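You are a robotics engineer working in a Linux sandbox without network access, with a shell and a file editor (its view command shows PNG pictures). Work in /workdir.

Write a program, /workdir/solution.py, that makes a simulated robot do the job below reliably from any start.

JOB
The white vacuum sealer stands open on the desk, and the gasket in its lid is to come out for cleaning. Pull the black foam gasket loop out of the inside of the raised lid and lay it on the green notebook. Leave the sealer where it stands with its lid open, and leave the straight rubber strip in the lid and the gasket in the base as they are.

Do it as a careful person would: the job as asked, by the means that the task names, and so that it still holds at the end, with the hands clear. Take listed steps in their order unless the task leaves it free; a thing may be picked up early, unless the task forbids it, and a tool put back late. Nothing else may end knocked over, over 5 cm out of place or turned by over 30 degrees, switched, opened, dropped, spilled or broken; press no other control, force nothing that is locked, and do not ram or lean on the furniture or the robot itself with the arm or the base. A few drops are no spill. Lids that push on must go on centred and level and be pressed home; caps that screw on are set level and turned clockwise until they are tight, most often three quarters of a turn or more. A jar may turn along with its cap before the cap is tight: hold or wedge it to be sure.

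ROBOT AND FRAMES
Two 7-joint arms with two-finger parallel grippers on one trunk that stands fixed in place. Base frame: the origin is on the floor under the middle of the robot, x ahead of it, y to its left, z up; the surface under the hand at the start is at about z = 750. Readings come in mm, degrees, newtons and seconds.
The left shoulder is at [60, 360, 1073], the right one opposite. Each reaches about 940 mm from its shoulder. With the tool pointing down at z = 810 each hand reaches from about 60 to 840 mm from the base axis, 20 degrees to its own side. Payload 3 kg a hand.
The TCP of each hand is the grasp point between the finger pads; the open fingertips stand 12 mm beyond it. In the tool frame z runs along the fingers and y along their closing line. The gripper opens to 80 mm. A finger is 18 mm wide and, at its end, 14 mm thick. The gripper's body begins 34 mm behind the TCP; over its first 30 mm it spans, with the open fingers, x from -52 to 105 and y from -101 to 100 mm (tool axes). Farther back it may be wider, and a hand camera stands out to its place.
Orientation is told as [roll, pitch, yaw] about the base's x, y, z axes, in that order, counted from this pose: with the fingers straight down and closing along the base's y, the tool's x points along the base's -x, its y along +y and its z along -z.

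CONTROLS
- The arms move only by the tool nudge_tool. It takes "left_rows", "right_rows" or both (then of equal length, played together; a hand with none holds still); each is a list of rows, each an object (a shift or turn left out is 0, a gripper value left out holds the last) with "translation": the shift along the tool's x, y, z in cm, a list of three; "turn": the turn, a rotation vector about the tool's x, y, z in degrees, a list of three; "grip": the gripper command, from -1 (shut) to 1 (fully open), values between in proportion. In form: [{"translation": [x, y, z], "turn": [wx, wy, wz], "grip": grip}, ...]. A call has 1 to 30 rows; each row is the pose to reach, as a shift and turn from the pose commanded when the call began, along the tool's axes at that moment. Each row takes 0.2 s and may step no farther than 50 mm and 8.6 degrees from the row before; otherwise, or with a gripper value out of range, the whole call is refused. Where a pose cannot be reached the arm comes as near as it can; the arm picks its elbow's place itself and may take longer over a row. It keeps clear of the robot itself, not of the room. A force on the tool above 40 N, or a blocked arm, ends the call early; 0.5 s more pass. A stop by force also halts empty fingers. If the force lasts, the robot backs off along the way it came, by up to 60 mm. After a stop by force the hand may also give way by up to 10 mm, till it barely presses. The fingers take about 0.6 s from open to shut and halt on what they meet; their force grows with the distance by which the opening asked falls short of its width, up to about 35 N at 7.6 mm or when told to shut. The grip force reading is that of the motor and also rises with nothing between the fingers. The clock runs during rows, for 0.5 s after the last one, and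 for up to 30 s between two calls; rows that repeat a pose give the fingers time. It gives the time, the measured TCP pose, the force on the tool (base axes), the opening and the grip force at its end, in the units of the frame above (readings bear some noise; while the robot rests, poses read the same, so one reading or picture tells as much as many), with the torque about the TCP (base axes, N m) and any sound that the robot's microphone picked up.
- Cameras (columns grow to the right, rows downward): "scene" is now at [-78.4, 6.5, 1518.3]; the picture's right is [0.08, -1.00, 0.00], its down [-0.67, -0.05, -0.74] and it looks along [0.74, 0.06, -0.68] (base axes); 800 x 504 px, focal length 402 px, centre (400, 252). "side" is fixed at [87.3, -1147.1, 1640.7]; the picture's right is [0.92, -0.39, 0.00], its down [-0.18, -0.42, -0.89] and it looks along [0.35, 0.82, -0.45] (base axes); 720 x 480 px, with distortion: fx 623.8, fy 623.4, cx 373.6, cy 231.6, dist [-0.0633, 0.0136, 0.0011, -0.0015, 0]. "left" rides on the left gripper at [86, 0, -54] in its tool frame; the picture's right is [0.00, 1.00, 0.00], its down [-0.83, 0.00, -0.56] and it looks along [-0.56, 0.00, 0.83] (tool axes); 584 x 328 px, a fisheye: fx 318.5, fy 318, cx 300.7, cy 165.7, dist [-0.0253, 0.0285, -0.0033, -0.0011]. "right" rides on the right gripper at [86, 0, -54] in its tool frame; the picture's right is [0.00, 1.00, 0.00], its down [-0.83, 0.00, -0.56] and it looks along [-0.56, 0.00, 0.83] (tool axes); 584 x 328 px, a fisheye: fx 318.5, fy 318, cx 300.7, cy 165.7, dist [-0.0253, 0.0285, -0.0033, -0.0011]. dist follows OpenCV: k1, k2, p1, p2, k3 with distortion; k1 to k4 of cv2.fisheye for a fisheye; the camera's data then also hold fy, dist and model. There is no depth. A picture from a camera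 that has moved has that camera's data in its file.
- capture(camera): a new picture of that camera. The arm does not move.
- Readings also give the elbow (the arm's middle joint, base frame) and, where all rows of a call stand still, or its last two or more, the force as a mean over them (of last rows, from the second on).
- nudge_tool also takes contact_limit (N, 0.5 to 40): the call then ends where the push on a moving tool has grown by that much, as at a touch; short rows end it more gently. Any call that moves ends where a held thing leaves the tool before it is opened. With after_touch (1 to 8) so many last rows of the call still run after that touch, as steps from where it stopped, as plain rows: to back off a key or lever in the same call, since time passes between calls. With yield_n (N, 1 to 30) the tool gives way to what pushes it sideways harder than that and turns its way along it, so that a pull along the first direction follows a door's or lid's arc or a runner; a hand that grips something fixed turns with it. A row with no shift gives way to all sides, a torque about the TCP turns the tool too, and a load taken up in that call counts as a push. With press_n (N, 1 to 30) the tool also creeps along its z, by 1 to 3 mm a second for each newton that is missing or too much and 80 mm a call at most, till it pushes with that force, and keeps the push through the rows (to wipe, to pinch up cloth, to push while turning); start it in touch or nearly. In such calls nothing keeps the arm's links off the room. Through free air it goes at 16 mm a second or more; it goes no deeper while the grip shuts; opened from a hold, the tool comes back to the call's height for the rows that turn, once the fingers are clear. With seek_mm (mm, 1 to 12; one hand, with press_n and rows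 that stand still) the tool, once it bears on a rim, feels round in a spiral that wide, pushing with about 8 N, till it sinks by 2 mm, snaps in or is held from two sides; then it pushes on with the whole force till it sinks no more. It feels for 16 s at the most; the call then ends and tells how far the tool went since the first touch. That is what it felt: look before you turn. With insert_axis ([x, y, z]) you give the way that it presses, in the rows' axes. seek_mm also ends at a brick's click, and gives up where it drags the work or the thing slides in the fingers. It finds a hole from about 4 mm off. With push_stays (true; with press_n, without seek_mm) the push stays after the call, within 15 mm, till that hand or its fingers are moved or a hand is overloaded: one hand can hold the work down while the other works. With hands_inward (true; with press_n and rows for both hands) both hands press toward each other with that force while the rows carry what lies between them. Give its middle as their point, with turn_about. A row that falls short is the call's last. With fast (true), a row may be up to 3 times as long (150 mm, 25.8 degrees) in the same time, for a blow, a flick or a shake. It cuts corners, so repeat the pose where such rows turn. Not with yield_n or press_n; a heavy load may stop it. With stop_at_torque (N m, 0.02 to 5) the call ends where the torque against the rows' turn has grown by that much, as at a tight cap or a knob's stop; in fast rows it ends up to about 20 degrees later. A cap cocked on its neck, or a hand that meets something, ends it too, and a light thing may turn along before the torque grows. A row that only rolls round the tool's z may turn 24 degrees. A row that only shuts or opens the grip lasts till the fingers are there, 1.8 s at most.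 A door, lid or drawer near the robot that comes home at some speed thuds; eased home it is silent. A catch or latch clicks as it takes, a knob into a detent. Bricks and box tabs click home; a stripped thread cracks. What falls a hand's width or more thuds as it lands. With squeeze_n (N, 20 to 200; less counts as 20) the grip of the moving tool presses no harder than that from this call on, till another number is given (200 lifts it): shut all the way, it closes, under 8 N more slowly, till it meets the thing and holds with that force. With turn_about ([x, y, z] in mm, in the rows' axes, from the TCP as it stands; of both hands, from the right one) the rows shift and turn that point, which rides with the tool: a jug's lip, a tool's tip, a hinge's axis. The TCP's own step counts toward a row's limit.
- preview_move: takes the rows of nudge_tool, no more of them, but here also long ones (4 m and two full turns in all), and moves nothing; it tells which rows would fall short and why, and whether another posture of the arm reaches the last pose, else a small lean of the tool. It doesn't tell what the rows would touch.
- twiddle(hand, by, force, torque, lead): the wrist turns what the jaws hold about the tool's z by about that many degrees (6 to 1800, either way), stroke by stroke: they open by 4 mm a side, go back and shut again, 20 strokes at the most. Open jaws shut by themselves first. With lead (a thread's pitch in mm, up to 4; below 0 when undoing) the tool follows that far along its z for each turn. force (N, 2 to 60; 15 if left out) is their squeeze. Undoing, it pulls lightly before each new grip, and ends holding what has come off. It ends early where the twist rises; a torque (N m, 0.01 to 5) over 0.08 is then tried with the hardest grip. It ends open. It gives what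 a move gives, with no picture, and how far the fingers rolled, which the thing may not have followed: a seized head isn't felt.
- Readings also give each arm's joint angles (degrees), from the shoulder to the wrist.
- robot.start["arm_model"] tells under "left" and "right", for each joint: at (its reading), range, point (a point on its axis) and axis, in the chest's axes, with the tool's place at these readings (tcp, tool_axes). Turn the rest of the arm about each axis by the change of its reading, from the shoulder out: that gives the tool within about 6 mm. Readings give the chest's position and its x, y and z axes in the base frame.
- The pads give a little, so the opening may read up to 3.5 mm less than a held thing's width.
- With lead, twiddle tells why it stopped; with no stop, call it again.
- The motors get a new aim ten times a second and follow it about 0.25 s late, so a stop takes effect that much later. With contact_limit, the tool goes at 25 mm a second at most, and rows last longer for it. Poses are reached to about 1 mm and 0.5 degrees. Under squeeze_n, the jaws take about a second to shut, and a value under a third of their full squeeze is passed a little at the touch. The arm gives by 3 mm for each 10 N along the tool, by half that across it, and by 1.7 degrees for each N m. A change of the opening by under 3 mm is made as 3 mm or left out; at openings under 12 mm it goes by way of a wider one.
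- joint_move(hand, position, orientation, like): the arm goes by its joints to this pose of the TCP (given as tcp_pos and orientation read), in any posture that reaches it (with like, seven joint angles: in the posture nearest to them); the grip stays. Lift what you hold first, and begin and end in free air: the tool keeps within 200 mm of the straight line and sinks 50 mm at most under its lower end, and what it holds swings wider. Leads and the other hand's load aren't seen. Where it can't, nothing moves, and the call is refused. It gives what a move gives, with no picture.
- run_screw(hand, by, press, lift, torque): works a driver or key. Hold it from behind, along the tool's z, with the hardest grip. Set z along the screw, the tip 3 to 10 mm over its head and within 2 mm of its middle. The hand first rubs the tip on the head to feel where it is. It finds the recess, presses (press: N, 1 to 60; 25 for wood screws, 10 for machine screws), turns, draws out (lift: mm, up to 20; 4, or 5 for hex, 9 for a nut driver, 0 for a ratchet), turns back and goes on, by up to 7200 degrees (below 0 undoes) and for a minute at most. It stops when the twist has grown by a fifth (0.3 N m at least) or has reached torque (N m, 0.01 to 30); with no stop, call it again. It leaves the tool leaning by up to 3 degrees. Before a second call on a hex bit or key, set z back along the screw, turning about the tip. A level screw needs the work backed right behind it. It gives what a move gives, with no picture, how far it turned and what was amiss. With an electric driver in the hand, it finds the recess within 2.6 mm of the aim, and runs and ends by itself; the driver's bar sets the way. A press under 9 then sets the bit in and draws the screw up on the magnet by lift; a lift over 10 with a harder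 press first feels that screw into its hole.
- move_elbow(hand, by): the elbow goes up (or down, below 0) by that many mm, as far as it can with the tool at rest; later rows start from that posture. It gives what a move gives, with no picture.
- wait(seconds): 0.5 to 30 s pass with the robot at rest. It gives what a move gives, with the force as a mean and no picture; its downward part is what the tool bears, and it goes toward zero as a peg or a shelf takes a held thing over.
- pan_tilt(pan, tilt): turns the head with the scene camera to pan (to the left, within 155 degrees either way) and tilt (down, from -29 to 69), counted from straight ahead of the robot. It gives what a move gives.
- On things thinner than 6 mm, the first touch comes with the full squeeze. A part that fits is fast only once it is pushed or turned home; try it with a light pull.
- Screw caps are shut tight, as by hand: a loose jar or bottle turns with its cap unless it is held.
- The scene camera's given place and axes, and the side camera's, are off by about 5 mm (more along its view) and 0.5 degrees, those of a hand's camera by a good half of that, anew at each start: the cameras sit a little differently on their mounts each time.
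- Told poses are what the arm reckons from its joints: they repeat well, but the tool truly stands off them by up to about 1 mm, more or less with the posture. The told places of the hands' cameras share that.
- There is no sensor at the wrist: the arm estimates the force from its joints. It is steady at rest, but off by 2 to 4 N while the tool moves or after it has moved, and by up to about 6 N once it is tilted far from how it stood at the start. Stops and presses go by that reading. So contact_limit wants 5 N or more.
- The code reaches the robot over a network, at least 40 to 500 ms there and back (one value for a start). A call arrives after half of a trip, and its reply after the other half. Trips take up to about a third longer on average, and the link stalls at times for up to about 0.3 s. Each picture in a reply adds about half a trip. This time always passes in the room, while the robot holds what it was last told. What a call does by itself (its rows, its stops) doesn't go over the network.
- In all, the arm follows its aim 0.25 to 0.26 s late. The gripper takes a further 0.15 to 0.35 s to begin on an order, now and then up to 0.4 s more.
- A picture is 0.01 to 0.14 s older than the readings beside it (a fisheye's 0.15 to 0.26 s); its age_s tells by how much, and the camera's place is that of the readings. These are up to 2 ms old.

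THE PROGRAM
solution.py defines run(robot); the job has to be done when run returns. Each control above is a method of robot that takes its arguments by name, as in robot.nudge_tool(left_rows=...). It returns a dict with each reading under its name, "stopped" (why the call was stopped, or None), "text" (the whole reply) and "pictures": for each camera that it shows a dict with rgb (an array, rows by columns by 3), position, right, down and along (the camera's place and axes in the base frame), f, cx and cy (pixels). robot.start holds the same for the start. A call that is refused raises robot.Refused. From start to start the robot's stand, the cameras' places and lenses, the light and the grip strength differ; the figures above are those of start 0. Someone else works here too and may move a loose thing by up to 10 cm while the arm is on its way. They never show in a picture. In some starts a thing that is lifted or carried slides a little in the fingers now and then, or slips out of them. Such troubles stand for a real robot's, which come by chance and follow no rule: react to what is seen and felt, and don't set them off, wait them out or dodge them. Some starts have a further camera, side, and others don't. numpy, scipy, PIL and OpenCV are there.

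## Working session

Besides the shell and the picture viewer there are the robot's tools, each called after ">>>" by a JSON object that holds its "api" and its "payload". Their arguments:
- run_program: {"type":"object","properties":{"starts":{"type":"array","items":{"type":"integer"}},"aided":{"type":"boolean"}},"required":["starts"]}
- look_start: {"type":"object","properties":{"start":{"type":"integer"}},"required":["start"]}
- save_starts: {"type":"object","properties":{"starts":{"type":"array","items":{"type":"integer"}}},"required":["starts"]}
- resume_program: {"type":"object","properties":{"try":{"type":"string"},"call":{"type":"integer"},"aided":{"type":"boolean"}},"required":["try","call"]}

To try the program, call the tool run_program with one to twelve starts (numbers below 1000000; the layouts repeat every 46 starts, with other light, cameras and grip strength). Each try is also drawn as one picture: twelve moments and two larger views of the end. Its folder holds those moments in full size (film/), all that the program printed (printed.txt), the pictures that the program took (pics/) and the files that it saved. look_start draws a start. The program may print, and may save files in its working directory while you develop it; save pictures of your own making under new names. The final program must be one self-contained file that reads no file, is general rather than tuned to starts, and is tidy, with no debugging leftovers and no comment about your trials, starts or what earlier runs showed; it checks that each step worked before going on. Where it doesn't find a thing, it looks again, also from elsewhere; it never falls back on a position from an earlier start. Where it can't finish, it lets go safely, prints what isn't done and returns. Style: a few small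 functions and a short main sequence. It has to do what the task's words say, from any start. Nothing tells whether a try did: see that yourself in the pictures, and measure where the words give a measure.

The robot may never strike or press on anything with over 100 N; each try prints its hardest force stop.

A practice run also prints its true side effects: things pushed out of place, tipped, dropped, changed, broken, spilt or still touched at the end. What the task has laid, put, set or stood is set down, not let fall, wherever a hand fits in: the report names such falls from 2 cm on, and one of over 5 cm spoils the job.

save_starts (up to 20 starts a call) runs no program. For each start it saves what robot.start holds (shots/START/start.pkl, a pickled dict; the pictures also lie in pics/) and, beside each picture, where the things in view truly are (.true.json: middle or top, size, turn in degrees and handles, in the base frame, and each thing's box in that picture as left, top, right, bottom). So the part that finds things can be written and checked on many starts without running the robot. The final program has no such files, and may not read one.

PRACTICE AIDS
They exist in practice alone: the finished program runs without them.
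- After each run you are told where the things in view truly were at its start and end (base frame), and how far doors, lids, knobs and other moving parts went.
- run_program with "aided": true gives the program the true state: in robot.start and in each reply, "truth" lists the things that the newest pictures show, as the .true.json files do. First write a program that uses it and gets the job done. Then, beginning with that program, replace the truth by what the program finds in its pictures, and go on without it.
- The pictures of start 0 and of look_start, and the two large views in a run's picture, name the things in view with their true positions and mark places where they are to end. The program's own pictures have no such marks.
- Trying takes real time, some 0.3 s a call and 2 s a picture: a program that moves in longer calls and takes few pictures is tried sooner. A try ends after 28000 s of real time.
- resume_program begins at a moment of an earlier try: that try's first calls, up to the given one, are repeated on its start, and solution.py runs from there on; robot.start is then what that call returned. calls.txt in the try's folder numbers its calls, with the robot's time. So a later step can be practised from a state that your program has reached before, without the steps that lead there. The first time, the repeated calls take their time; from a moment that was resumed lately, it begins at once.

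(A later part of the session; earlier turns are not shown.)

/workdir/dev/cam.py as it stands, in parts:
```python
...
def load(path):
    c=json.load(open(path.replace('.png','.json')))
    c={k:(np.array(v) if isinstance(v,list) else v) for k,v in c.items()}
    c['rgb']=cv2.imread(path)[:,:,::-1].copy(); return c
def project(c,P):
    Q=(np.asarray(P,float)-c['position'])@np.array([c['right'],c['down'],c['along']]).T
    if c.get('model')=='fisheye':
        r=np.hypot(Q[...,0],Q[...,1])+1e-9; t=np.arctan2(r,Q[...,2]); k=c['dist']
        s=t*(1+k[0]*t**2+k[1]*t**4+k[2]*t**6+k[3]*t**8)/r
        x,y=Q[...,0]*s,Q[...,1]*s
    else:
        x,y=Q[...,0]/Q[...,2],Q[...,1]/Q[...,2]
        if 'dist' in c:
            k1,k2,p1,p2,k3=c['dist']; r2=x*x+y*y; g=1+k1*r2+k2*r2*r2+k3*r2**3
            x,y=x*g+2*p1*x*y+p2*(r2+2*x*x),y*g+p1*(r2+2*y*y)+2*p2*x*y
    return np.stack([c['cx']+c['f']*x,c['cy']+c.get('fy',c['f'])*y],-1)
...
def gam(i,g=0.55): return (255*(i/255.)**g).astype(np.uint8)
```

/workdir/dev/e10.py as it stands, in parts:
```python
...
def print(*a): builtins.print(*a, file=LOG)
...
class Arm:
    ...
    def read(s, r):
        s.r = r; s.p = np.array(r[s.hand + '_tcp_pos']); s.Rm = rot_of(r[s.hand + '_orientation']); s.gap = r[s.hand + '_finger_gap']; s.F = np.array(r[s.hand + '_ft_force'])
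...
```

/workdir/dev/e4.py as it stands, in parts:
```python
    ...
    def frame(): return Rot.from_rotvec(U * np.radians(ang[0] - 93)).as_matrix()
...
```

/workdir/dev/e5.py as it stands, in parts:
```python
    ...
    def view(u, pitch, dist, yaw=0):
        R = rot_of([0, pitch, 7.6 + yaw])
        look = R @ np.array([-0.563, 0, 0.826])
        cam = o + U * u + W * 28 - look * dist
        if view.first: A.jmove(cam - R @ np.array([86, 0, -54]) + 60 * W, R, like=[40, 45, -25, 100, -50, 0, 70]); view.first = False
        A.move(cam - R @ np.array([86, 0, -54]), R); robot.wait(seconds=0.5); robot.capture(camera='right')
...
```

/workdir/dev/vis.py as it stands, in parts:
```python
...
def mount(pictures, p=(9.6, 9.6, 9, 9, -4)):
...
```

View /tmp/v/m.png

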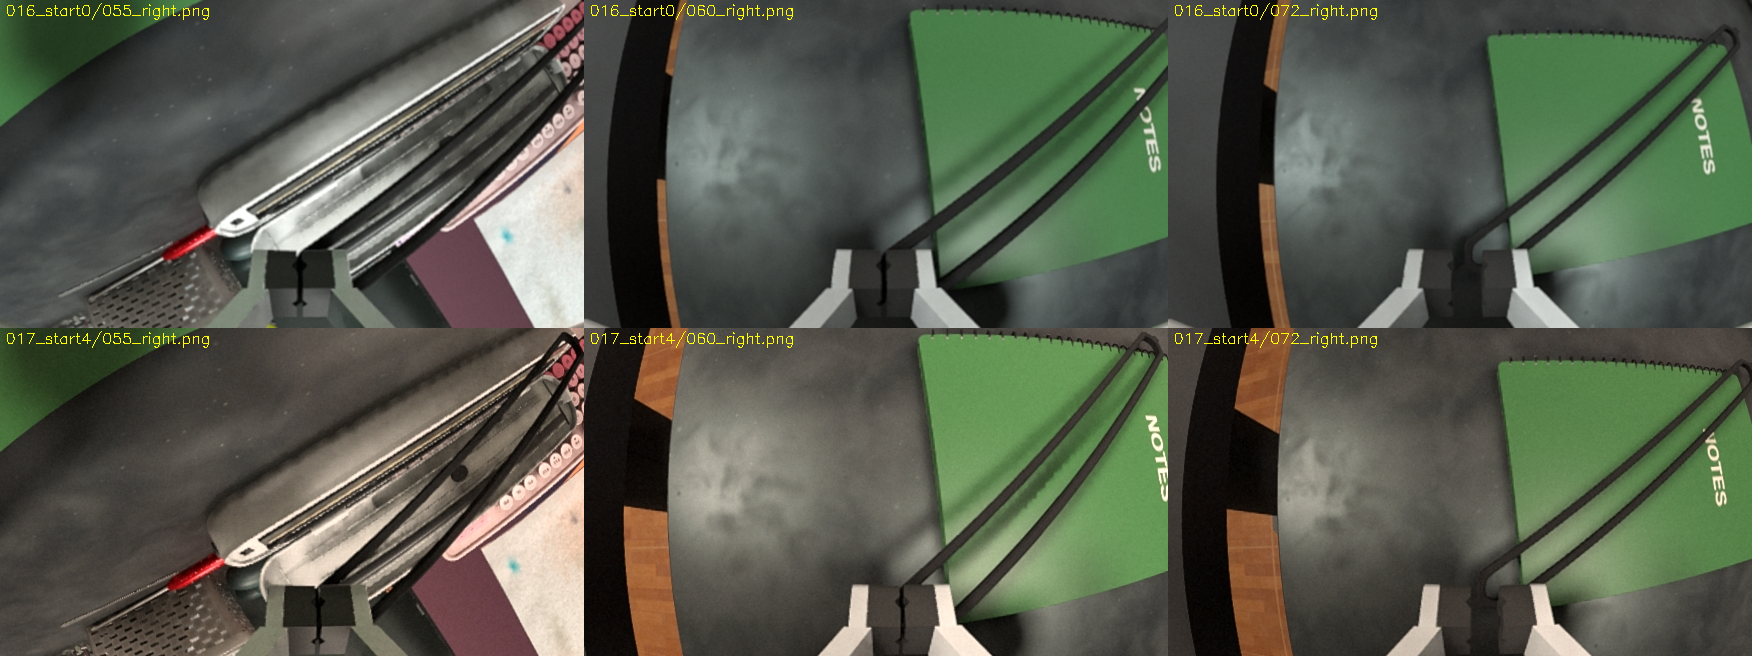

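```bash
mkdir -p /workdir/sol && cd /workdir/sol && cat > a_geometry.py <<'E'
"""Pull the foam gasket out of the vacuum sealer's lid and lay it on the green notebook.

The left hand holds the sealer down and its lid open while the right hand pinches one end of the
gasket. Things are found by fitting their edges to the pictures. Poses are 4 x 4 matrices, in mm.
"""
import cv2
import numpy as np
from numpy.linalg import inv, norm
from scipy.ndimage import map_coordinates
from scipy.spatial.transform import Rotation


class Trouble(Exception):
    """A step did not work."""


def require(condition, complaint):
    if not condition:
        raise Trouble(complaint)


# ---------------------------------------------------------------- poses

def pose_of(place, axes):
    pose = np.zeros(np.shape(axes)[:-2] + (4, 4))
    pose[..., :3, :3], pose[..., :3, 3], pose[..., 3, 3] = axes, place, 1
    return pose


def shift(x=0, y=0, z=0):
    return pose_of([x, y, z], np.eye(3))


def spin(vector):
    return pose_of(0, Rotation.from_rotvec(vector, degrees=True).as_matrix())


def turn(axis, degrees):
    return spin(np.multiply.outer(degrees, np.eye(3)['xyz'.index(axis)]))


def place(pose):
    return pose[:3, 3]


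def rotation(pose):
    return Rotation.from_matrix(pose[:3, :3])


def heading(vector):
    return np.degrees(np.arctan2(vector[1], vector[0]))


# ---------------------------------------------------------------- shapes

def edges(*paths, spacing):
    """Points along the paths, and their directions. The darker side is to the right of a path."""
    points, directions = [], []
    for path in paths:
        corners = np.array(path, float)
        for a, b in zip(corners, corners[1:]):
            count = max(1, round(norm(b - a) / spacing))
            points += [[*(a + (b - a) * (k + 0.5) / count), 1] for k in range(count)]
            directions += [[*(b - a) / norm(b - a), 0]] * count
    return np.array([points, directions])


def mirrored(*paths):
    """The paths and their mirror images across y = 0."""
    return [*paths, *([(x, -y, z) for x, y, z in path[::-1]] for path in paths)]


def bars(*rows):
    """Edges along y, each as (x, z, half length); the length is negative where the dark side is below."""
    return edges(*([(x, -half, z), (x, half, z)] for x, z, half in rows), spacing=10)


def tips(*corners):
    """Both ends of the gasket loop, from the (length, width) corners of one quarter of it."""
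    quarter = [(0, -y, z) for y, z in corners]
    return mirrored(quarter + [(x, y, -z) for x, y, z in quarter[::-1]])


def join(*shapes):
    return np.concatenate(shapes, axis=1)


def reverse(shape):
    return shape * [[[1]], [[-1]]]


DESK = 750
HINGE_HEIGHT = 34
LID_ANGLE = 3
GASKET_HALF_THICKNESS = 3
NOTEBOOK_THICKNESS = 12.5
NOTEBOOK_HALF = np.array([105, 75])

# The sealer's base and lid have their origin in the middle of the hinge: x to the back, y to the left, z up.
SEAT = shift(3.7, 0, 24.5)
BASE = join(
    bars((-61.3, -29.8, -150), (-55.8, -4, 150), (-46, -2, -145), (-42.2, -1.2, 145),
         (-33.4, -1.8, -135), (-16.2, -4.5, 135), (-10.5, -2.8, -135)),
    edges(*mirrored([(-44, -152, -1.5), (-56, -152, -1.5)], [(-50, -176.5, 0), (-18, -176.5, 0)]), spacing=3))
SEATED_TIPS = join(
    edges(*tips((130, 12.7), (138, 12.7), (141.5, 11.3), (148, 2.7), (154, 2.7)), spacing=2.5),
    reverse(edges(*tips((130, 8.1), (136, 8.1), (139.5, 6.3), (143.2, 1)), spacing=2.5))) @ shift(2, 0, 24.5).T
LID = join(
    bars((0.5, -1.5, -150), (-0.5, 11.5, 130), (4, 16.4, -130), (2.5, 32.1, 130), (2.2, 38.2, -130),
         (2.5, 40.5, 145), (2.5, 49, -145), (0.8, 61, -150), (17, 61, 150)),
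    SEATED_TIPS)

# The loose gasket is a dark cord round this centre line: x through its thickness, y along it.
CORD_RADIUS = 3.2
CORD = join(bars((0, 10.4, 130), (0, -10.4, 130)), edges(*tips((130, 10.4), (138, 10.4), (146, 1), (152, 1)), spacing=5))
GASKET = join(CORD, reverse(CORD))
FLAT = turn('y', 90)

NOTEBOOK = edges([(*NOTEBOOK_HALF * side, 0) for side in ((1, 1), (-1, 1), (-1, -1), (1, -1), (1, 1))], spacing=8)

# The open fingertips in the tool's frame, and the hand camera's nominal place there.
FINGERS = edges(*mirrored([(9, 49.6, 10.5), (9, 49.6, -3)], [(8, 49, -4), (-7.5, 49, -4)]), spacing=1)
MOUNT = shift(86, 0, -54.5) @ turn('y', -34.22) @ turn('z', 90)


E
cat > b_vision.py <<'E'
# ---------------------------------------------------------------- vision

class View:
    """A picture with its lens and the camera's pose."""

    def __init__(self, picture, pose=None):
        if pose is None:
            pose = pose_of(picture['position'], np.transpose([picture[k] for k in ('right', 'down', 'along')]))
        self.lens, self.pose = picture, pose
        rgb = cv2.GaussianBlur(picture['rgb'].astype(np.float32), (0, 0), 0.8)
        grey = rgb.mean(axis=2)
        self.shade = grey / (cv2.GaussianBlur(grey, (0, 0), 8) + 10)
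        self.green = np.clip(5 * (rgb[..., 1] - rgb[..., ::2].max(axis=2)) / (rgb[..., 1] + 10) - 0.5, 0, 1)

    def sample(self, image, points):
        """The image's values at points given in the camera's frame; NaN where they are out of sight."""
        side = norm(points[..., :2], axis=-1) + 1e-9
        if self.lens.get('model') == 'fisheye':
            angle = np.arctan2(side, points[..., 2])
            scale = angle * np.polyval([*self.lens['dist'][::-1], 1], angle ** 2) / side
        else:
            scale = 1 / np.maximum(points[..., 2], 1e-3)
        column = self.lens['cx'] + self.lens['f'] * scale * points[..., 0]
        row = self.lens['cy'] + self.lens.get('fy', self.lens['f']) * scale * points[..., 1]
        return map_coordinates(image, [row, column], order=1, cval=np.nan)

    def contrast(self, shape, poses, image='shade', radius=0, reach=0):
        """For each pose and edge point, how much brighter the edge's left side is than its right side."""
        points, directions = shape[:, None] @ (inv(self.pose) @ poses)[..., :3, :].swapaxes(-1, -2)
        across = np.cross(directions, points)
        across /= norm(across, axis=-1, keepdims=True)
        reach = np.maximum(reach, norm(points, axis=-1, keepdims=True) / self.lens['f'])
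        left, right = (self.sample(getattr(self, image), points + across * (radius + d)) for d in (reach, -reach))
        return np.nan_to_num(left - right)


def search(score, spread, trials=2000):
    """The offsets with the best score: drawn at random within the spread, then narrowed down."""
    random = np.random.default_rng(0)
    spread = np.array(spread, float)
    best = random.uniform(-1, 1, (trials, len(spread)))
    for keep in (120, 90, 60, 45) + (30,) * 14:
        scores = np.concatenate([score(part * spread) for part in np.array_split(best, len(best) // 200)])
        best = best[np.argsort(0.004 * (best ** 2).sum(axis=1) - scores)[:keep]]
        steps = random.multivariate_normal(np.zeros(len(spread)), np.cov(best.T), 200) * random.uniform(0.1, 1, (200, 1))
        elite, best = best, np.vstack([best, best[random.integers(keep // 2, size=200)] + steps])
    offsets = elite[:10].mean(axis=0, keepdims=True) * spread
    return offsets, score(offsets)[0]


def displaced(pose, offsets):
    """The pose shifted and turned along its own axes by each row of offsets."""
    return pose @ pose_of(offsets[:, :3], np.eye(3)[None].repeat(len(offsets), 0)) @ spin(offsets[:, 3:6])


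def fit(view, shape, pose, spread, trials=2000, **how):
    """The pose near the given one at which the shape matches the view best, and how well it does."""
    offsets, match = search(lambda x: view.contrast(shape, displaced(pose, x), **how).mean(axis=-1), spread, trials)
    return displaced(pose, offsets)[0], match


def fit_sealer(views, base, lid, spread, trials=2000):
    """Like fit, for the base and the lid together; the seventh spread is the hinge's."""
    def poses(offsets):
        bases = displaced(base, offsets)
        return bases, bases @ inv(base) @ lid @ turn('y', offsets[:, 6])

    def score(offsets):
        parts = [view.contrast(*part) for view in views for part in zip((BASE, LID), poses(offsets))]
        return np.hstack(parts).mean(axis=-1)

    offsets, match = search(score, spread, trials)
    return *(pose[0] for pose in poses(offsets)), match


E
cd ../dev && cat > h.py <<'E'
import sys,pickle,time,glob,re,json,numpy as np,cv2
sys.path.insert(0,'/workdir/dev')
from cam import load,project,gam
for f in sorted(glob.glob('/workdir/sol/[a-z]_*.py')): exec(compile(open(f).read(),f,'exec'))
np.set_printoptions(precision=2,suppress=True,linewidth=200)
PIV=[np.array(v,float) for v in ([749,16,784],[799,-34,784],[799,66,784],[849,16,784],[799,16,784])]
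def true(s,lid=3,tilt=0):
    b=shift(*PIV[s%5])@turn('z',7.6)@turn('y',tilt); return b,b@turn('y',lid)
def delta(p,t):
    d=inv(t)@p; return np.r_[place(d),rotation(d).as_rotvec(degrees=True)]
def old():
    D=pickle.load(open('/tmp/v/views.pkl','rb')); out={}
    for s in D:
        out[s]={}
        for k,v in D[s].items():
            out[s][k]=w=View(v.lens,pose_of(v.origin,v.axes))
            if hasattr(v,'tcp'): w.tool=pose_of(v.tcp,v.R); w.mount=pose_of(*v.mount[:2])
    return out
def draw(v,parts,k=2,**how):
    im=cv2.resize(gam(v.lens['rgb'],.7),None,fx=k,fy=k,interpolation=cv2.INTER_CUBIC)
    c=dict(v.lens,position=place(v.pose),right=v.pose[:3,0],down=v.pose[:3,1],along=v.pose[:3,2])
    for sh,p in parts:
        for q,cc in zip(project(c,(sh[0]@p.T)[:,:3]),v.contrast(sh,p,**how)[0]):
            if abs(q).max()<2000: cv2.circle(im,tuple(int(t) for t in (q+.5)*k),1,(0,255,0) if cc>0 else (255,0,0),-1)
    return im[:,:,::-1].copy()
E
cat > t4.py <<'E'
from h import *
D=old(); rng=np.random.default_rng(1)
print(BASE.shape,LID.shape,GASKET.shape)
for s in (0,3,9):
    run=glob.glob(f'/workdir/runs/01[67]_start{s}')[0]
    for h,k in (('left','L1'),('right','R1')):
        t=time.time(); p,m=fit(View(load(f'{run}/pics/000_{h}.png'),MOUNT),FINGERS,np.eye(4),[9,9,9,.6,.6,.6],6000)
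        print(s,h,delta(inv(p)@MOUNT,D[s][k].mount),place(inv(inv(p)@MOUNT)@shift(0,0,10))-place(inv(D[s][k].mount)@shift(0,0,10)),m,time.time()-t)
for s in D:
    t=time.time(); b0=shift(700,0,784); b,l,m=fit_sealer([D[s]['S1']],b0,b0@turn('y',3),[250,350,0,0,0,35,0],20000)
    print(s,'S',delta(b,true(s)[0]),'%.3f %.1f'%(m,time.time()-t)); t=time.time()
    b,l,m=fit_sealer([D[s]['L1']],b,l,[25,25,2,0,0,2,0],5000)
    print(s,' L1',delta(b,true(s)[0]),'%.3f %.1f'%(m,time.time()-t)); t=time.time()
    b,l,m=fit_sealer([D[s]['L1'],D[s]['L2']],b,l,[3,5,3,.5,.5,.6,2])
    print(s,' L2',delta(b,true(s)[0]),delta(l,b)[4].round(1),'%.3f %.1f'%(m,time.time()-t)); t=time.time()
    b,l=b@turn('y',-1),l@turn('y',5)
    b,l,m=fit_sealer([D[s]['R1']],b,l,[4,6,3,.6,1.5,1,3])
    g=shift(2,-142.8,19); T=true(s,10)[1]@g
    print(s,' R1',delta(l@g,T),'%.3f %.1f'%(m,time.time()-t)); t=time.time()
    b,l,m=fit_sealer([D[s]['R1'],D[s]['R2']],b,l,[2,2,2,.5,1,.5,2])
    print(s,' R2',delta(l@g,T),'%.3f %.1f'%(m,time.time()-t),D[s]['R2'].contrast(SEATED_TIPS,l).mean())
E
python t4.py
```

```text
(2, 229, 4) (2, 330, 4) (2, 148, 4)
0 left [-0.05 -0.11  0.05 -0.06  0.02 -0.02] [ 0.01  0.01 -0.  ] 0.56131977 0.12882614135742188
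0 right [ 0.05 -0.03  0.   -0.01 -0.02  0.01] [-0.01  0.01  0.01] 0.50476986 0.12571167945861816
3 left [-0.25 -0.52  0.24 -0.3   0.09 -0.07] [ 0.04 -0.04 -0.02] 0.53991944 0.12480306625366211
3 right [-1.04 -0.37  0.15 -0.23  0.44 -0.25] [ 0.13 -0.02  0.01] 0.60772574 0.13236355781555176
9 left [ 0.23 -0.43  0.14 -0.23 -0.09  0.06] [-0.03 -0.01 -0.  ] 0.5271537 0.12760496139526367
9 right [ 0.12 -0.24  0.08 -0.14 -0.06  0.01] [-0.01 -0.01  0.01] 0.58050036 0.12543463706970215
0 S [-7.69 -2.13  0.    0.    0.    0.17] 0.465 2.2
0  L1 [ 1.05  4.07  0.22  0.    0.   -0.07] 0.386 0.9
0  L2 [0.62 4.68 0.4  0.16 0.11 0.09] 3.3 0.364 1.2
0  R1 [-0.18 -0.64 -1.09  0.08 -0.81 -0.12] 0.274 0.6
0  R2 [-0.45 -0.66 -0.96  0.05 -1.14 -0.25] 0.246 1.2 0.14287305
1 S [ 2.95 -5.95  0.    0.    0.   -0.42] 0.443 2.1
1  L1 [-0.08  3.2  -0.4   0.    0.    0.09] 0.353 0.8
1  L2 [-0.38  4.76  0.55  0.14  0.    0.15] 2.5 0.321 1.2
1  R1 [ 0.06 -0.73  0.2  -0.06 -1.28  0.04] 0.243 0.6
1  R2 [ 0.05 -0.64  0.28 -0.09 -1.08 -0.13] 0.223 1.2 0.12511514
2 S [ 1.96  9.31  0.    0.    0.   -0.07] 0.356 2.3
2  L1 [-0.21  2.35 -0.47  0.    0.   -0.1 ] 0.413 0.9
2  L2 [-0.38  1.51 -0.14  0.16  0.03  0.05] 3.1 0.388 1.2
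2  R1 [-0.65  1.04  0.24  0.11 -2.32  0.14] 0.271 0.6
2  R2 [-0.46  0.96  0.17  0.15 -2.34  0.21] 0.241 1.2 0.07340722
3 S [-9.17 -2.88  0.    0.    0.    0.81] 0.331 2.2
3  L1 [-0.22  6.53 -0.4   0.    0.   -0.06] 0.400 0.9
3  L2 [-0.28  6.82  0.1   0.14  0.08  0.05] 2.6 0.369 1.2
3  R1 [-0.27  0.27 -0.14  0.06 -3.09  0.15] 0.314 0.6
3  R2 [-0.85  0.4  -0.06  0.06 -3.16 -0.01] 0.275 1.1 0.11923931
4 S [13.92 -1.52  0.    0.    0.    0.16] 0.412 2.1
4  L1 [ 0.33  3.81 -0.13  0.    0.   -0.19] 0.296 0.9
4  L2 [ 0.14  3.92  0.37  0.11  0.01 -0.12] 2.8 0.279 1.2
4  R1 [-0.83  0.36 -0.2  -0.17 -1.6  -0.55] 0.324 0.6
4  R2 [-0.93  0.57 -0.08 -0.19 -2.16 -0.59] 0.274 1.2 0.12474569
5 S [ 2.36 -3.95  0.    0.    0.    0.33] 0.368 2.2
5  L1 [-0.19  4.43  0.13  0.    0.   -0.18] 0.405 0.9
5  L2 [-0.38  5.38  0.93  0.06 -0.   -0.18] 2.5 0.368 1.2
5  R1 [-0.49  0.72 -0.12 -0.1  -1.57  0.16] 0.278 0.6
5  R2 [-0.51  0.75 -0.24 -0.1  -1.84  0.14] 0.250 1.2 0.13407436
6 S [-3.06  2.49  0.    0.    0.    0.21] 0.340 2.2
6  L1 [-0.47  4.46 -0.67  0.    0.   -0.4 ] 0.376 0.9
6  L2 [-0.25  5.12 -0.5   0.34  0.03 -0.13] 3.0 0.343 1.2
6  R1 [-1.18  1.24  0.24 -0.11 -1.65  0.22] 0.293 0.6
6  R2 [-1.08  1.33  0.16 -0.09 -2.12  0.27] 0.257 1.2 0.09989484
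7 S [15.8  -4.25  0.    0.    0.   -0.77] 0.349 2.2
7  L1 [ 0.08  4.35 -0.39  0.    0.   -0.02] 0.389 0.9
7  L2 [ 0.02  4.61 -0.09  0.1   0.01 -0.01] 2.9 0.368 1.2
7  R1 [ 0.03 -0.71  0.13  0.02 -1.84  0.14] 0.274 0.6
7  R2 [-0.3  -0.6   0.18 -0.01 -2.09  0.01] 0.250 1.2 0.11564829
8 S [2.85 9.83 0.   0.   0.   1.08] 0.417 2.1
8  L1 [ 0.27  3.54  0.14  0.    0.   -0.28] 0.389 0.9
8  L2 [ 0.16  2.88  0.32  0.18 -0.01 -0.14] 3.0 0.372 1.2
8  R1 [-0.62  0.15  0.62 -0.15 -1.6   0.06] 0.281 0.6
8  R2 [-0.69  0.3   0.53 -0.13 -1.73 -0.01] 0.249 1.2 0.110308856
9 S [ 9.49 12.57  0.    0.    0.    0.24] 0.345 2.4
9  L1 [ 0.18  6.59 -0.75  0.    0.   -0.15] 0.374 0.9
9  L2 [ 0.27  5.58 -0.62  0.2  -0.04  0.01] 3.0 0.361 1.3
9  R1 [-0.45  0.52  0.1  -0.   -0.74 -0.15] 0.306 0.6
9  R2 [-0.44  0.78  0.28  0.01 -0.9  -0.13] 0.258 1.2 0.118839584
```

```bash
cd /workdir/dev && cat > t5.py <<'E'
from h import *
D=old()
def see_notebook(view):
    x,y=np.mgrid[150:1000:4,-700:700:4]
    grid=np.stack([x,y,np.full(x.shape,DESK+NOTEBOOK_THICKNESS),np.ones(x.shape)],-1)
    green=view.sample(view.green,(grid@inv(view.pose).T)[...,:3])>0.5
    _,labels,stats,_=cv2.connectedComponentsWithStats(green.astype(np.uint8))
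    blob=grid[labels==1+stats[1:,cv2.CC_STAT_AREA].argmax()]
    return fit(view,NOTEBOOK,shift(*blob.mean(0)[:3]),[50,50,0,0,0,90],4000,image='green',reach=5)+(len(blob)*16,)
GRASP=shift(5,-142.8,19)@turn('x',32)@turn('y',-48)@turn('y',180)@shift(9,0,-12)
for s in D:
    run=glob.glob(f'/workdir/runs/01[67]_start{s}')[0]; txt=open(run+'/log.txt').read()
    def tr(tag): return {t[0]:t for t in eval(re.search(r'LOOK '+tag+r' .*\n +T (.*)',txt).group(1))}
    T=shift(*(PIV[s%5]+[-259,-136,-21.5]))
    for k in ('S1','S2','R7','R10'):
        p,m,a=see_notebook(D[s][k]); print(s,k,delta(p,T)[[0,1,5]],'%.2f'%m,a,end=' | ')
    print()
    v=D[s]['R7']; pinch=shift(0,-142.8,-5.5)
    g0=v.tool@inv(GRASP)@SEAT@pinch; t=time.time()
    p,m=fit(v,GASKET@inv(pinch).T,g0,[2,2,2,15,10,20],4000,radius=CORD_RADIUS,reach=1.5); p=p@inv(pinch)
    print('   held',place(p),heading(p[:3,1]).round(1),delta(p@pinch,g0),'%.2f'%m,tr('R7').get('upper fo'),round(time.time()-t,1))
    if s==4: cv2.imwrite('/tmp/v/a.png',draw(v,[(GASKET,p)],radius=CORD_RADIUS,reach=1.5))
    for k in ('R10','S4','S1'):
        t=time.time(); v=D[s][k]
        p,m=fit(v,GASKET,T@shift(0,0,3)@FLAT,[0,120,120,90,0,0],20000,radius=CORD_RADIUS,reach=1.5)
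        print('   lying',k,place(p),heading(p[:3,1]).round(1),'%.2f'%m,tr('R10').get('upper fo'),round(time.time()-t,1))
E
python t5.py
```

```text
0 S1 [-7.59 -5.73  0.02] 0.88 31056 | 0 S2 [-7.94 -6.4   0.02] 0.87 31200 | 0 R7 [-5.64 -5.36 -0.94] 0.63 14592 | 0 R10 [-4.56 -2.32 -0.21] 0.73 25168 | 
   held [ 483.   -115.14  787.6 ] 29.4 [-0.11 -2.05 -1.19 -2.52 -6.07 -3.2 ] 0.31 ('upper fo', [486.0, -113.0, 795.0], -150.0, 0) 0.2
   lying R10 [ 483.21 -111.76  765.5 ] 30.9 0.33 ('upper fo', [485.0, -112.0, 766.0], -149.0, 0) 0.6
   lying S4 [ 478.96 -114.87  765.5 ] 31.3 0.44 ('upper fo', [485.0, -112.0, 766.0], -149.0, 0) 0.6
   lying S1 [708.34 -10.71 765.5 ] 97.2 -0.39 ('upper fo', [485.0, -112.0, 766.0], -149.0, 0) 0.6
1 S1 [ 0.2  -6.05 -0.3 ] 0.87 32144 | 1 S2 [-2.42 -6.71 -0.47] 0.82 32464 | 1 R7 [-3.05 -3.72  1.32] 0.64 16032 | 1 R10 [-4.72 -3.41 -0.95] 0.77 27696 | 
   held [ 534.21 -165.39  789.89] 29.6 [ 0.33 -1.99 -1.05 -2.74 -6.09 -2.21] 0.28 ('upper fo', [536.0, -164.0, 795.0], -150.0, 1) 0.2
   lying R10 [ 535.72 -163.01  765.5 ] 30.4 0.29 ('upper fo', [537.0, -163.0, 766.0], -150.0, 0) 0.6
   lying S4 [ 537.95 -166.6   765.5 ] 29.9 0.40 ('upper fo', [537.0, -163.0, 766.0], -150.0, 0) 0.6
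   lying S1 [547.22 -98.43 765.5 ] 153.1 0.00 ('upper fo', [537.0, -163.0, 766.0], -150.0, 0) 0.6
2 S1 [-2.21  6.15  0.02] 0.77 30704 | 2 S2 [-2.83  4.87  0.66] 0.85 30960 | 2 R7 [-5.11 -4.94 -0.38] 0.49 21072 | 2 R10 [-4.51 -3.67 -0.92] 0.70 25136 | 
   held [534.57 -66.35 781.43] 29.3 [  0.18  -2.21  -1.02  -3.32 -11.32  -5.44] 0.34 ('upper fo', [537.0, -65.0, 786.0], -150.0, 5) 0.2
   lying R10 [537.87 -64.93 765.5 ] 29.1 0.42 ('upper fo', [538.0, -66.0, 766.0], -151.0, 0) 0.6
   lying S4 [538.29 -57.2  765.5 ] 29.4 0.37 ('upper fo', [538.0, -66.0, 766.0], -151.0, 0) 0.6
   lying S1 [547.36 -65.47 765.5 ] 55.1 0.00 ('upper fo', [538.0, -66.0, 766.0], -151.0, 0) 0.6
3 S1 [-10.89  -7.76   0.02] 0.82 30208 | 3 S2 [-10.68  -8.82   0.21] 0.86 30960 | 3 R7 [-0.5  -4.1   3.05] 0.50 10800 | 3 R10 [-1.97 -2.59  1.19] 0.64 23120 | 
   held [ 584.27 -115.4   789.58] 29.7 [ 0.1  -2.28 -0.94 -2.56 -1.91 -2.35] 0.28 ('upper fo', [587.0, -114.0, 794.0], -150.0, 1) 0.2
   lying R10 [ 584.57 -113.04  765.5 ] 30.0 0.37 ('upper fo', [587.0, -113.0, 766.0], -150.0, 0) 0.6
   lying S4 [ 578.07 -118.65  765.5 ] 30.4 0.30 ('upper fo', [587.0, -113.0, 766.0], -150.0, 0) 0.6
   lying S1 [574.64 -50.12 765.5 ] 54.3 -0.02 ('upper fo', [587.0, -113.0, 766.0], -150.0, 0) 0.6
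4 S1 [ 7.99 -3.59  0.07] 0.82 32992 | 4 S2 [ 2.28 -4.11 -0.26] 0.79 33184 | 4 R7 [-1.09 -2.79  1.14] 0.51 10976 | 4 R10 [-3.58 -2.22 -0.6 ] 0.58 10432 | 
   held [ 527.88 -104.1   770.04] 35.0 [ 1.74 -1.08 -0.49 -8.18 -1.37 -9.43] 0.32 ('upper fo', [537.0, -115.0, 781.0], -151.0, 10) 0.2
   lying R10 [ 537.54 -112.57  765.5 ] 30.0 0.37 ('upper fo', [538.0, -115.0, 766.0], -150.0, 0) 0.6
   lying S4 [ 546.01 -115.93  765.5 ] 29.7 0.42 ('upper fo', [538.0, -115.0, 766.0], -150.0, 0) 0.5
   lying S1 [564.47 -53.51 765.5 ] 0.1 0.05 ('upper fo', [538.0, -115.0, 766.0], -150.0, 0) 0.5
5 S1 [ 0.19 -7.26  0.08] 0.77 29616 | 5 S2 [ 0.05 -8.55  0.1 ] 0.83 31024 | 5 R7 [-1.95 -2.27  2.59] 0.59 15408 | 5 R10 [-3.54 -1.   -0.11] 0.72 24944 | 
   held [ 488.35 -114.77  786.56] 29.2 [ 0.47  2.03 -0.69 -3.03 -9.47 -4.08] 0.33 ('upper fo', [487.0, -116.0, 792.0], -151.0, 2) 0.2
   lying R10 [ 487.55 -113.38  765.5 ] 29.6 0.35 ('upper fo', [488.0, -115.0, 766.0], -151.0, 0) 0.6
   lying S4 [ 489.39 -119.89  765.5 ] 29.6 0.37 ('upper fo', [488.0, -115.0, 766.0], -151.0, 0) 0.5
   lying S1 [513.83 -51.8  765.5 ] 153.4 0.00 ('upper fo', [488.0, -115.0, 766.0], -151.0, 0) 0.5
6 S1 [-4.33 -0.99  0.01] 0.72 29136 | 6 S2 [-4.35 -2.83  0.31] 0.83 30352 | 6 R7 [-0.68 -3.01  3.15] 0.52 11408 | 6 R10 [-3.59 -1.88 -0.89] 0.62 13008 | 
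   held [ 535.55 -166.26  789.03] 28.9 [-0.53 -2.3  -1.27 -2.63 -9.87 -3.41] 0.30 ('upper fo', [538.0, -165.0, 795.0], -151.0, 1) 0.2
   lying R10 [ 538.05 -162.19  765.5 ] 29.7 0.38 ('upper fo', [538.0, -164.0, 766.0], -150.0, 0) 0.6
   lying S4 [ 533.77 -163.69  765.5 ] 30.1 0.36 ('upper fo', [538.0, -164.0, 766.0], -150.0, 0) 0.5
   lying S1 [ 571.64 -103.92  765.5 ] 0.4 0.08 ('upper fo', [538.0, -164.0, 766.0], -150.0, 0) 0.5
7 S1 [ 6.11 -4.47 -0.15] 0.70 28304 | 7 S2 [ 5.66 -5.51 -0.73] 0.81 29872 | 7 R7 [-5.16 -5.05 -0.84] 0.63 22096 | 7 R10 [-3.38 -4.23 -0.46] 0.72 25440 | 
   held [533.93 -66.69 783.9 ] 29.0 [ 0.14 -2.44 -0.9  -2.61 -6.53 -4.81] 0.30 ('upper fo', [537.0, -65.0, 788.0], -151.0, 5) 0.2
   lying R10 [535.06 -63.29 765.5 ] 30.0 0.36 ('upper fo', [536.0, -64.0, 766.0], -150.0, 0) 0.5
   lying S4 [542.61 -66.21 765.5 ] 29.3 0.36 ('upper fo', [536.0, -64.0, 766.0], -150.0, 0) 0.5
   lying S1 [574.07  -2.84 765.5 ] 143.8 -0.01 ('upper fo', [536.0, -64.0, 766.0], -150.0, 0) 0.5
8 S1 [1.93 5.47 0.17] 0.91 31680 | 8 S2 [1.44 4.67 0.37] 0.90 31936 | 8 R7 [-3.34 -4.95  0.37] 0.62 15792 | 8 R10 [-0.16 -0.11  0.6 ] 0.72 26096 | 
   held [ 585.02 -115.    790.85] 29.2 [-0.   -2.54 -1.07 -2.66 -5.19 -2.15] 0.29 ('upper fo', [588.0, -113.0, 795.0], -150.0, 0) 0.2
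   lying R10 [ 587.52 -113.08  765.5 ] 29.7 0.33 ('upper fo', [587.0, -114.0, 766.0], -150.0, 0) 0.6
   lying S4 [ 590.84 -105.91  765.5 ] 30.4 0.39 ('upper fo', [587.0, -114.0, 766.0], -150.0, 0) 0.5
   lying S1 [558.68 -46.48 765.5 ] 1.1 0.06 ('upper fo', [587.0, -114.0, 766.0], -150.0, 0) 0.6
9 S1 [6.59 8.05 0.08] 0.78 33504 | 9 S2 [-1.05  6.99  0.28] 0.65 33888 | 9 R7 [-2.95 -4.8   0.33] 0.64 15968 | 9 R10 [-2.9  -0.89 -0.04] 0.74 26352 | 
   held [ 538.85 -113.29  786.61] 29.0 [ 1.37  2.62 -1.04 -2.61 -7.75 -3.18] 0.31 ('upper fo', [537.0, -114.0, 794.0], -150.0, 1) 0.2
   lying R10 [ 536.15 -113.85  765.5 ] 29.3 0.35 ('upper fo', [537.0, -114.0, 766.0], -151.0, 0) 0.6
   lying S4 [ 541.33 -103.81  765.5 ] 29.8 0.34 ('upper fo', [537.0, -114.0, 766.0], -151.0, 0) 0.6
   lying S1 [573.66 -43.98 765.5 ] 0.4 0.08 ('upper fo', [537.0, -114.0, 766.0], -151.0, 0) 0.5
```

```bash
cd /workdir/sol && python - <<'E'
s=open('b_vision.py').read()
s=s.replace('''    best = random.uniform(-1, 1, (trials, len(spread)))
    for keep in (120, 90, 60, 45) + (30,) * 14:
        scores = np.concatenate([score(part * spread) for part in np.array_split(best, len(best) // 200)])
        best = best[np.argsort(0.004 * (best ** 2).sum(axis=1) - scores)[:keep]]
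        steps = random.multivariate_normal(np.zeros(len(spread)), np.cov(best.T), 200) * random.uniform(0.1, 1, (200, 1))
        elite, best = best, np.vstack([best, best[random.integers(keep // 2, size=200)] + steps])
    offsets = elite[:10].mean(axis=0, keepdims=True) * spread
''','''    pool = random.uniform(-1, 1, (trials, len(spread)))
    for keep in (120, 90, 60, 45) + (30,) * 16:
        scores = np.concatenate([score(part * spread) for part in np.array_split(pool, len(pool) // 200)])
        best = pool[np.argsort(0.004 * (pool ** 2).sum(axis=1) - scores)[:keep]]
        steps = random.multivariate_normal(np.zeros(len(spread)), np.cov(best.T), 200)
        steps *= random.uniform(0.1, 1, (200, 1)) ** 2
        pool = np.vstack([best, best[random.integers(keep // 2, size=200)] + steps])
    offsets = best[:1] * spread
''').replace('''def fit(view, shape, pose, spread, trials=2000, **how):
    """The pose near the given one at which the shape matches the view best, and how well it does."""
    offsets, match = search(lambda x: view.contrast(shape, displaced(pose, x), **how).mean(axis=-1), spread, trials)
    return displaced(pose, offsets)[0], match
''','''def fit(views, shape, pose, spread, trials=2000, **how):
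    """The pose near the given one at which the shape matches the views best, and how well it does."""
    def score(offsets):
        return np.hstack([view.contrast(shape, displaced(pose, offsets), **how) for view in views]).mean(axis=-1)

    offsets, match = search(score, spread, trials)
    return displaced(pose, offsets)[0], match
''')
s+='''def fit_gasket(views, pose, spread, trials=2000):
    return fit(views, GASKET, pose, spread, trials, radius=CORD_RADIUS, reach=1.5)


def see_notebook(view):
    """The pose of the notebook's cover, or None if too little of it shows."""
    x, y = np.mgrid[150:1000:4, -700:700:4]
    grid = np.dstack([x, y, np.full(x.shape, DESK + NOTEBOOK_THICKNESS), np.ones(x.shape)])
    green = view.sample(view.green, grid @ inv(view.pose)[:3].T) > 0.5
    if not green.any():
        return None
    labels = cv2.connectedComponents(green.astype(np.uint8))[1]
    middle = grid[labels == np.bincount(labels[green]).argmax()].mean(axis=0)
    pose, match = fit([view], NOTEBOOK, shift(*middle[:3]), [70, 70, 0, 0, 0, 90], 5000, image='green', reach=5)
    return pose if match > 0.4 else None


'''
open('b_vision.py','w').write(s)
E
cat > c_robot.py <<'E'
# ---------------------------------------------------------------- the robot

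DOWN = turn('y', 180)
SHUT, OPEN = 0, 80


class Arm:
    """One arm, moved to poses in the base frame, with its camera calibrated on its own fingertips."""

    def __init__(self, robot, hand):
        self.robot, self.hand = robot, hand
        self.read(robot.start)
        self.aim = self.pose
        self.rest = shift(450, 400 if hand == 'left' else -400, DESK + 300) @ DOWN
        self.rest_posture = list(robot.start[f'{hand}_joint angles'])
        self.mount, self.mount_match = MOUNT, 0
        self.calibrate(robot.start['pictures'][hand])

    def read(self, reply):
        axes = Rotation.from_euler('xyz', reply[f'{self.hand}_orientation'], degrees=True).as_matrix()
        self.pose = pose_of(reply[f'{self.hand}_tcp_pos'], axes) @ DOWN
        self.gap = reply[f'{self.hand}_finger_gap']
        self.force = np.array(reply[f'{self.hand}_ft_force'])
        self.stopped = reply.get('stopped')

    def calibrate(self, picture):
        fingers, match = fit([View(picture, MOUNT)], FINGERS, np.eye(4), [9, 9, 9, 0.6, 0.6, 0.6], 6000)
        if match > self.mount_match:
            self.mount, self.mount_match = inv(fingers) @ MOUNT, match

    def picture(self):
        self.read(self.robot.wait(seconds=0.5))
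        return self.robot.capture(camera=self.hand)['pictures'][self.hand]

    def look(self):
        picture = self.picture()
        return View(picture, self.pose @ self.mount)

    def nudge(self, rows, **options):
        self.read(self.robot.nudge_tool(**{f'{self.hand}_rows': rows}, **options))

    def grip(self, gap):
        self.nudge([{'grip': gap / 40 - 1}] * 3)

    def move(self, goal, step=30, gap=None, **options):
        """Go straight to the goal. Rows count from the last commanded pose, which self.aim estimates."""
        way = inv(self.aim) @ goal
        vector = rotation(way).as_rotvec(degrees=True)
        count = int(min(30, 1 + max(norm(place(way)) / step, norm(vector) / 5)))
        grip = {} if gap is None else {'grip': gap / 40 - 1}
        self.nudge([{'translation': (place(way) * part / 10).tolist(), 'turn': (vector * part).tolist(), **grip}
                    for part in np.arange(1, count + 1) / count], **options)
        if self.stopped or self.miss(goal) > 4:
            self.aim = self.pose
        elif norm(self.force) > 4.5:
            self.aim = goal
        else:
            self.aim = pose_of((place(goal) + place(self.pose)) / 2,
                               Rotation.from_matrix([goal[:3, :3], self.pose[:3, :3]]).mean().as_matrix())

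    def miss(self, goal):
        return norm(place(self.pose - goal))

    def reach(self, goal, **options):
        """Like move, but the hand has to get there."""
        self.move(goal, **options)
        require(not self.stopped and self.miss(goal) < 4, f'the {self.hand} hand did not get to its place')

    def swing(self, goal, posture):
        """Go to the goal by the joints, through free air."""
        angles = rotation(goal @ DOWN).as_euler('xyz', degrees=True)
        self.read(self.robot.joint_move(hand=self.hand, position=place(goal).tolist(),
                                        orientation=angles.tolist(), like=posture))
        self.aim = self.pose if self.stopped else goal
        require(not self.stopped, f'the {self.hand} arm was stopped on its way')

    def park(self):
        """Go up and aside, out of the head camera's view."""
        if self.miss(self.rest) > 10:
            self.move(shift(z=max(0, DESK + 200 - self.aim[2, 3])) @ self.aim, gap=OPEN)
            self.swing(self.rest, self.rest_posture)
        if self.mount_match < 0.35:
            self.calibrate(self.picture())


def head_views(robot):
    """Pictures from the head: straight ahead first, then from other angles."""
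    for pan, tilt in ((0, 42), (25, 48), (-25, 48)):
        robot.pan_tilt(pan=pan, tilt=tilt)
        robot.wait(seconds=0.5)
        yield View(robot.capture(camera='scene')['pictures']['scene'])


E
cat > d_job.py <<'E'
# ---------------------------------------------------------------- the job

BRACE_POSTURE = [20, 55, 10, 78, -90, 30, 15]
PINCH_POSTURE = [35, 50, -25, 95, 125, 28, -75]
HOVER = 35


def survey(robot):
    """The head's view of the desk, and the poses of the sealer's base and of the notebook."""
    guess = shift(700, 0, DESK + HINGE_HEIGHT)
    base = notebook = None
    for view in head_views(robot):
        if base is None:
            pose, _, match = fit_sealer([view], guess, guess @ turn('y', LID_ANGLE), [250, 350, 0, 0, 0, 35, 0], 25000)
            base = pose if match > 0.22 else None
        if notebook is None:
            notebook = see_notebook(view)
        if base is not None and notebook is not None:
            return view, base, notebook
    raise Trouble('the sealer or the notebook is not in sight')


def heel_at(base, x, z):
    """The left tool's pose with one fingertip's outer edge at this place of the base, the other up by the lid."""
    return base @ shift(x, 10, z) @ turn('y', -47) @ turn('z', -90) @ DOWN @ shift(0, 44, -12)


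def tips_at(lid, depth, aside=0):
    """The right tool's pose with the fingertips' corners astride the gasket's slanting right end."""
    return (lid @ shift(depth, -142.8, 19) @ turn('x', 34) @ shift(z=aside)
            @ turn('y', -47) @ DOWN @ shift(9, 0, -12))


def measure_sealer(left, base):
    """Bring the left hand over the sealer; the poses of base and lid as its camera sees them."""
    left.swing(heel_at(base, -120, 100), BRACE_POSTURE)
    far = left.look()
    base, lid, match = fit_sealer([far], base, base @ turn('y', LID_ANGLE + 2), [30, 30, 2, 0, 0, 2, 5], 6000)
    require(match > 0.2, 'the sealer is not where the head saw it')
    left.reach(heel_at(base, -75, 30), gap=60)
    near = left.look()
    base, lid, _ = fit_sealer([far, near], base, lid, [3, 5, 3, 0.5, 0.5, 0.6, 2])
    require(near.contrast(BASE, base).mean() > 0.15, 'the sealer has moved')
    return base, lid


def brace(left, base):
    """Press the sealer down with one finger; the other holds the lid against its stop."""
    left.reach(heel_at(base, -52.3, 4), step=8, contact_limit=10)
    left.move(heel_at(base, -52.3, -1), step=2)
    left.nudge([{}] * 10, press_n=20, push_stays=True, insert_axis=(-left.aim[2, :3]).tolist())
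    require(left.force[2] > 10 and left.miss(heel_at(base, -52.3, -2)) < 6, 'the left hand does not hold the sealer')


def measure_lid(right, base, lid):
    """Bring the right hand in front of the gasket's end; the lid's pose as its camera sees it."""
    right.reach(tips_at(lid, -55, 35), gap=9)
    far = right.look()
    base, lid, match = fit_sealer([far], base, lid, [5, 10, 3, 0.6, 1.5, 1, 4], 4000)
    require(match > 0.16, 'the right camera does not make out the lid')
    right.reach(tips_at(lid, -25, 25))
    near = right.look()
    base, lid, _ = fit_sealer([far, near], base, lid, [2, 2, 2, 0.5, 1, 0.5, 2])
    require(near.contrast(SEATED_TIPS, lid).mean() > 0.04, 'the gasket is not in the lid')
    return lid


def pinch_and_pull(right, lid):
    """Pinch the gasket's end and draw it out of its groove; the gasket's pose in the tool's frame."""
    right.reach(tips_at(lid, -10, 4), step=10)
    right.reach(tips_at(lid, -3), step=4)
    right.move(tips_at(lid, 5.5), step=2, contact_limit=6)
    right.grip(SHUT)
    held = inv(right.pose) @ lid @ SEAT
    if right.gap < 1:
        right.grip(9)
    right.move(tips_at(lid, -3), step=1)
    right.move(tips_at(lid, -15), step=2)
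    require(holding(right), 'the fingers did not get the gasket out of the lid')
    return held


def holding(arm):
    return 0.7 < arm.gap < 6 or 12 < arm.gap < 30


def pull_out(left, right, base):
    """Take the gasket out of the lid and clear of the sealer; its pose in the right tool's frame."""
    base, lid = measure_sealer(left, base)
    lid = base @ turn('y', 8)
    try:
        brace(left, base)
        right.swing(shift(z=90) @ tips_at(lid, -90), PINCH_POSTURE)
        lid = measure_lid(right, base @ turn('y', -1), lid)
        held = pinch_and_pull(right, lid)
    except Trouble:
        if right.miss(tips_at(lid, 0)) < 90:
            right.move(tips_at(lid, -90), gap=9)
        raise
    finally:
        left.aim = left.pose
        left.move(heel_at(base, -56, 16), step=4)
        left.move(heel_at(base, -130, 130))
    right.reach(shift(z=5) @ tips_at(lid, -110), step=20)
    return held


def across(notebook, gasket):
    """The pose in which the gasket lies along the notebook's diagonal."""
    diagonal = heading(NOTEBOOK_HALF) - 3
    angles = heading(notebook[:3, 0]) + np.array([diagonal, -diagonal, diagonal + 180, -diagonal - 180, 180 - diagonal, diagonal - 180])
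    angle = angles[np.abs(angles - 45).argmin()]
    return shift(*place(notebook)) @ shift(z=GASKET_HALF_THICKNESS) @ turn('z', angle - 90) @ FLAT


def lay_down(right, held, notebook):
    """Carry the gasket low over the notebook, check that the notebook is still there, and set it down."""
    for _ in range(4):
        goal = across(notebook, right.pose @ held) @ inv(held)
        right.reach(shift(z=HOVER) @ goal, step=20)
        expected, notebook = notebook, see_notebook(right.look())
        require(notebook is not None, 'the notebook is not under the hand')
        if norm(place(notebook - expected)) < 25:
            break
    goal = across(notebook, right.pose @ held) @ inv(held)
    right.reach(shift(z=15) @ goal, step=10)
    right.move(shift(z=1) @ goal, step=4, contact_limit=8)
    require(holding(right), 'the gasket slipped out of the fingers')
    right.grip(right.gap + 8)
    right.move(shift(z=60) @ goal, step=10)


def run(robot):
    left, right = Arm(robot, 'left'), Arm(robot, 'right')
    try:
        left.park(), right.park()
        view, base, notebook = survey(robot)
        lay_down(right, pull_out(left, right, base), notebook)
    except Trouble as trouble:
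        print(trouble)
    right.park(), left.park()
    view, base, notebook = survey(robot)
    gasket, match = fit_gasket([view], notebook @ shift(z=3) @ FLAT, [0, 120, 120, 90, 0, 0], 20000)
    print(place(gasket - notebook).round(), round(match, 2))
E
cat > z_debug.txt <<'E'


# ---- development only
import builtins
np.set_printoptions(precision=1, suppress=True, linewidth=200)
LOG = open('log.txt', 'w', buffering=1)
def log(*a): builtins.print(*a, file=LOG)
def print(*a): builtins.print(*a); log('PRINT', *a)
def brief(p): return f'{place(p)} rv{rotation(p).as_rotvec(degrees=True)}'
def _wrap(name, say):
    f = globals()[name]
    def g(*a, **k):
        r = f(*a, **k); log('  ', name, say(r)); return r
    globals()[name] = g
_wrap('fit', lambda r: f'{brief(r[0])} {r[1]:.2f}')
_wrap('fit_sealer', lambda r: f'{brief(r[0])} lid {np.degrees(rotation(inv(r[0]) @ r[1]).magnitude()):.1f} {r[2]:.2f}')
_read = Arm.read
def _r(self, reply):
    _read(self, reply)
    log(self.hand[0], reply['time_s'], place(self.pose), 'F', self.force, 'gap', self.gap, 'q', np.round(reply[self.hand + '_joint angles']).astype(int), self.stopped or '', reply.get('sound') or '')
    T = [(t['name'][:8], t['centre'], t.get('yaw', t.get('now')), t.get('tilt')) for t in reply.get('truth', []) if t['name'] in ('upper foam gasket', 'vacuum sealer', 'notebook')]
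    if T and T != getattr(Arm, 'T', None): log('     T', T); Arm.T = T
Arm.read = _r
E
cat > ../build.sh <<'E'
#!/bin/sh
cd /workdir; cat sol/[a-y]_*.py > solution.py
for f in "$@"; do cat sol/z_$f.txt >> solution.py; done
python -m py_compile solution.py
E
chmod +x ../build.sh; ../build.sh debug; cd ../dev; sed -i 's/fit(View(load(f.{run}\/pics\/000_{h}.png.),MOUNT)/fit([View(load(f"{run}\/pics\/000_{h}.png"),MOUNT)]/' t4.py; python t4.py | awk '/R2|L2/' | cut -c1-90
```

```text
0  L2 [0.59 4.69 0.44 0.19 0.1  0.11] 3.3 0.364 1.2
0  R2 [-0.4  -0.63 -0.98  0.06 -1.22 -0.25] 0.246 1.2 0.14348519
1  L2 [-0.37  4.97  0.5   0.06  0.01  0.12] 2.4 0.320 1.2
1  R2 [ 0.06 -0.78  0.22 -0.07 -1.85 -0.29] 0.224 1.2 0.12547165
2  L2 [-0.37  1.5  -0.12  0.19 -0.06  0.07] 3.1 0.388 1.2
2  R2 [-0.34  1.04  0.19  0.16 -2.26  0.2 ] 0.240 1.2 0.07255031
3  L2 [-0.34  6.87  0.15  0.12 -0.03  0.02] 2.7 0.368 1.3
3  R2 [-0.66  0.42 -0.09  0.08 -3.11  0.04] 0.274 1.3 0.11739144
4  L2 [ 0.16  4.94  0.29  0.1  -0.06 -0.13] 3.0 0.279 1.3
4  R2 [-0.91  0.57 -0.07 -0.19 -2.09 -0.58] 0.274 1.3 0.12427704
5  L2 [-0.4   5.36  0.9   0.04  0.03 -0.21] 2.5 0.368 1.3
5  R2 [-0.45  0.78 -0.21 -0.1  -1.65  0.28] 0.250 1.3 0.12769294
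6  L2 [-0.44  5.16 -0.23  0.33  0.13 -0.15] 2.6 0.343 1.3
6  R2 [-1.25  1.3   0.15 -0.09 -2.34  0.19] 0.257 1.3 0.101792715
7  L2 [-0.1   4.54  0.06  0.13  0.05  0.03] 2.8 0.368 1.2
7  R2 [-0.24 -0.63  0.18 -0.02 -1.93  0.03] 0.249 1.2 0.114748076
8  L2 [ 0.12  4.04  0.43  0.08 -0.06 -0.24] 3.0 0.371 1.3
8  R2 [-0.66  0.35  0.51 -0.11 -1.61 -0.04] 0.249 1.2 0.10770415
9  L2 [ 0.27  5.52 -0.64  0.17  0.   -0.02] 3.0 0.360 1.2
9  R2 [-0.33  0.69  0.27  0.01 -1.22 -0.08] 0.258 1.3 0.12318472
```

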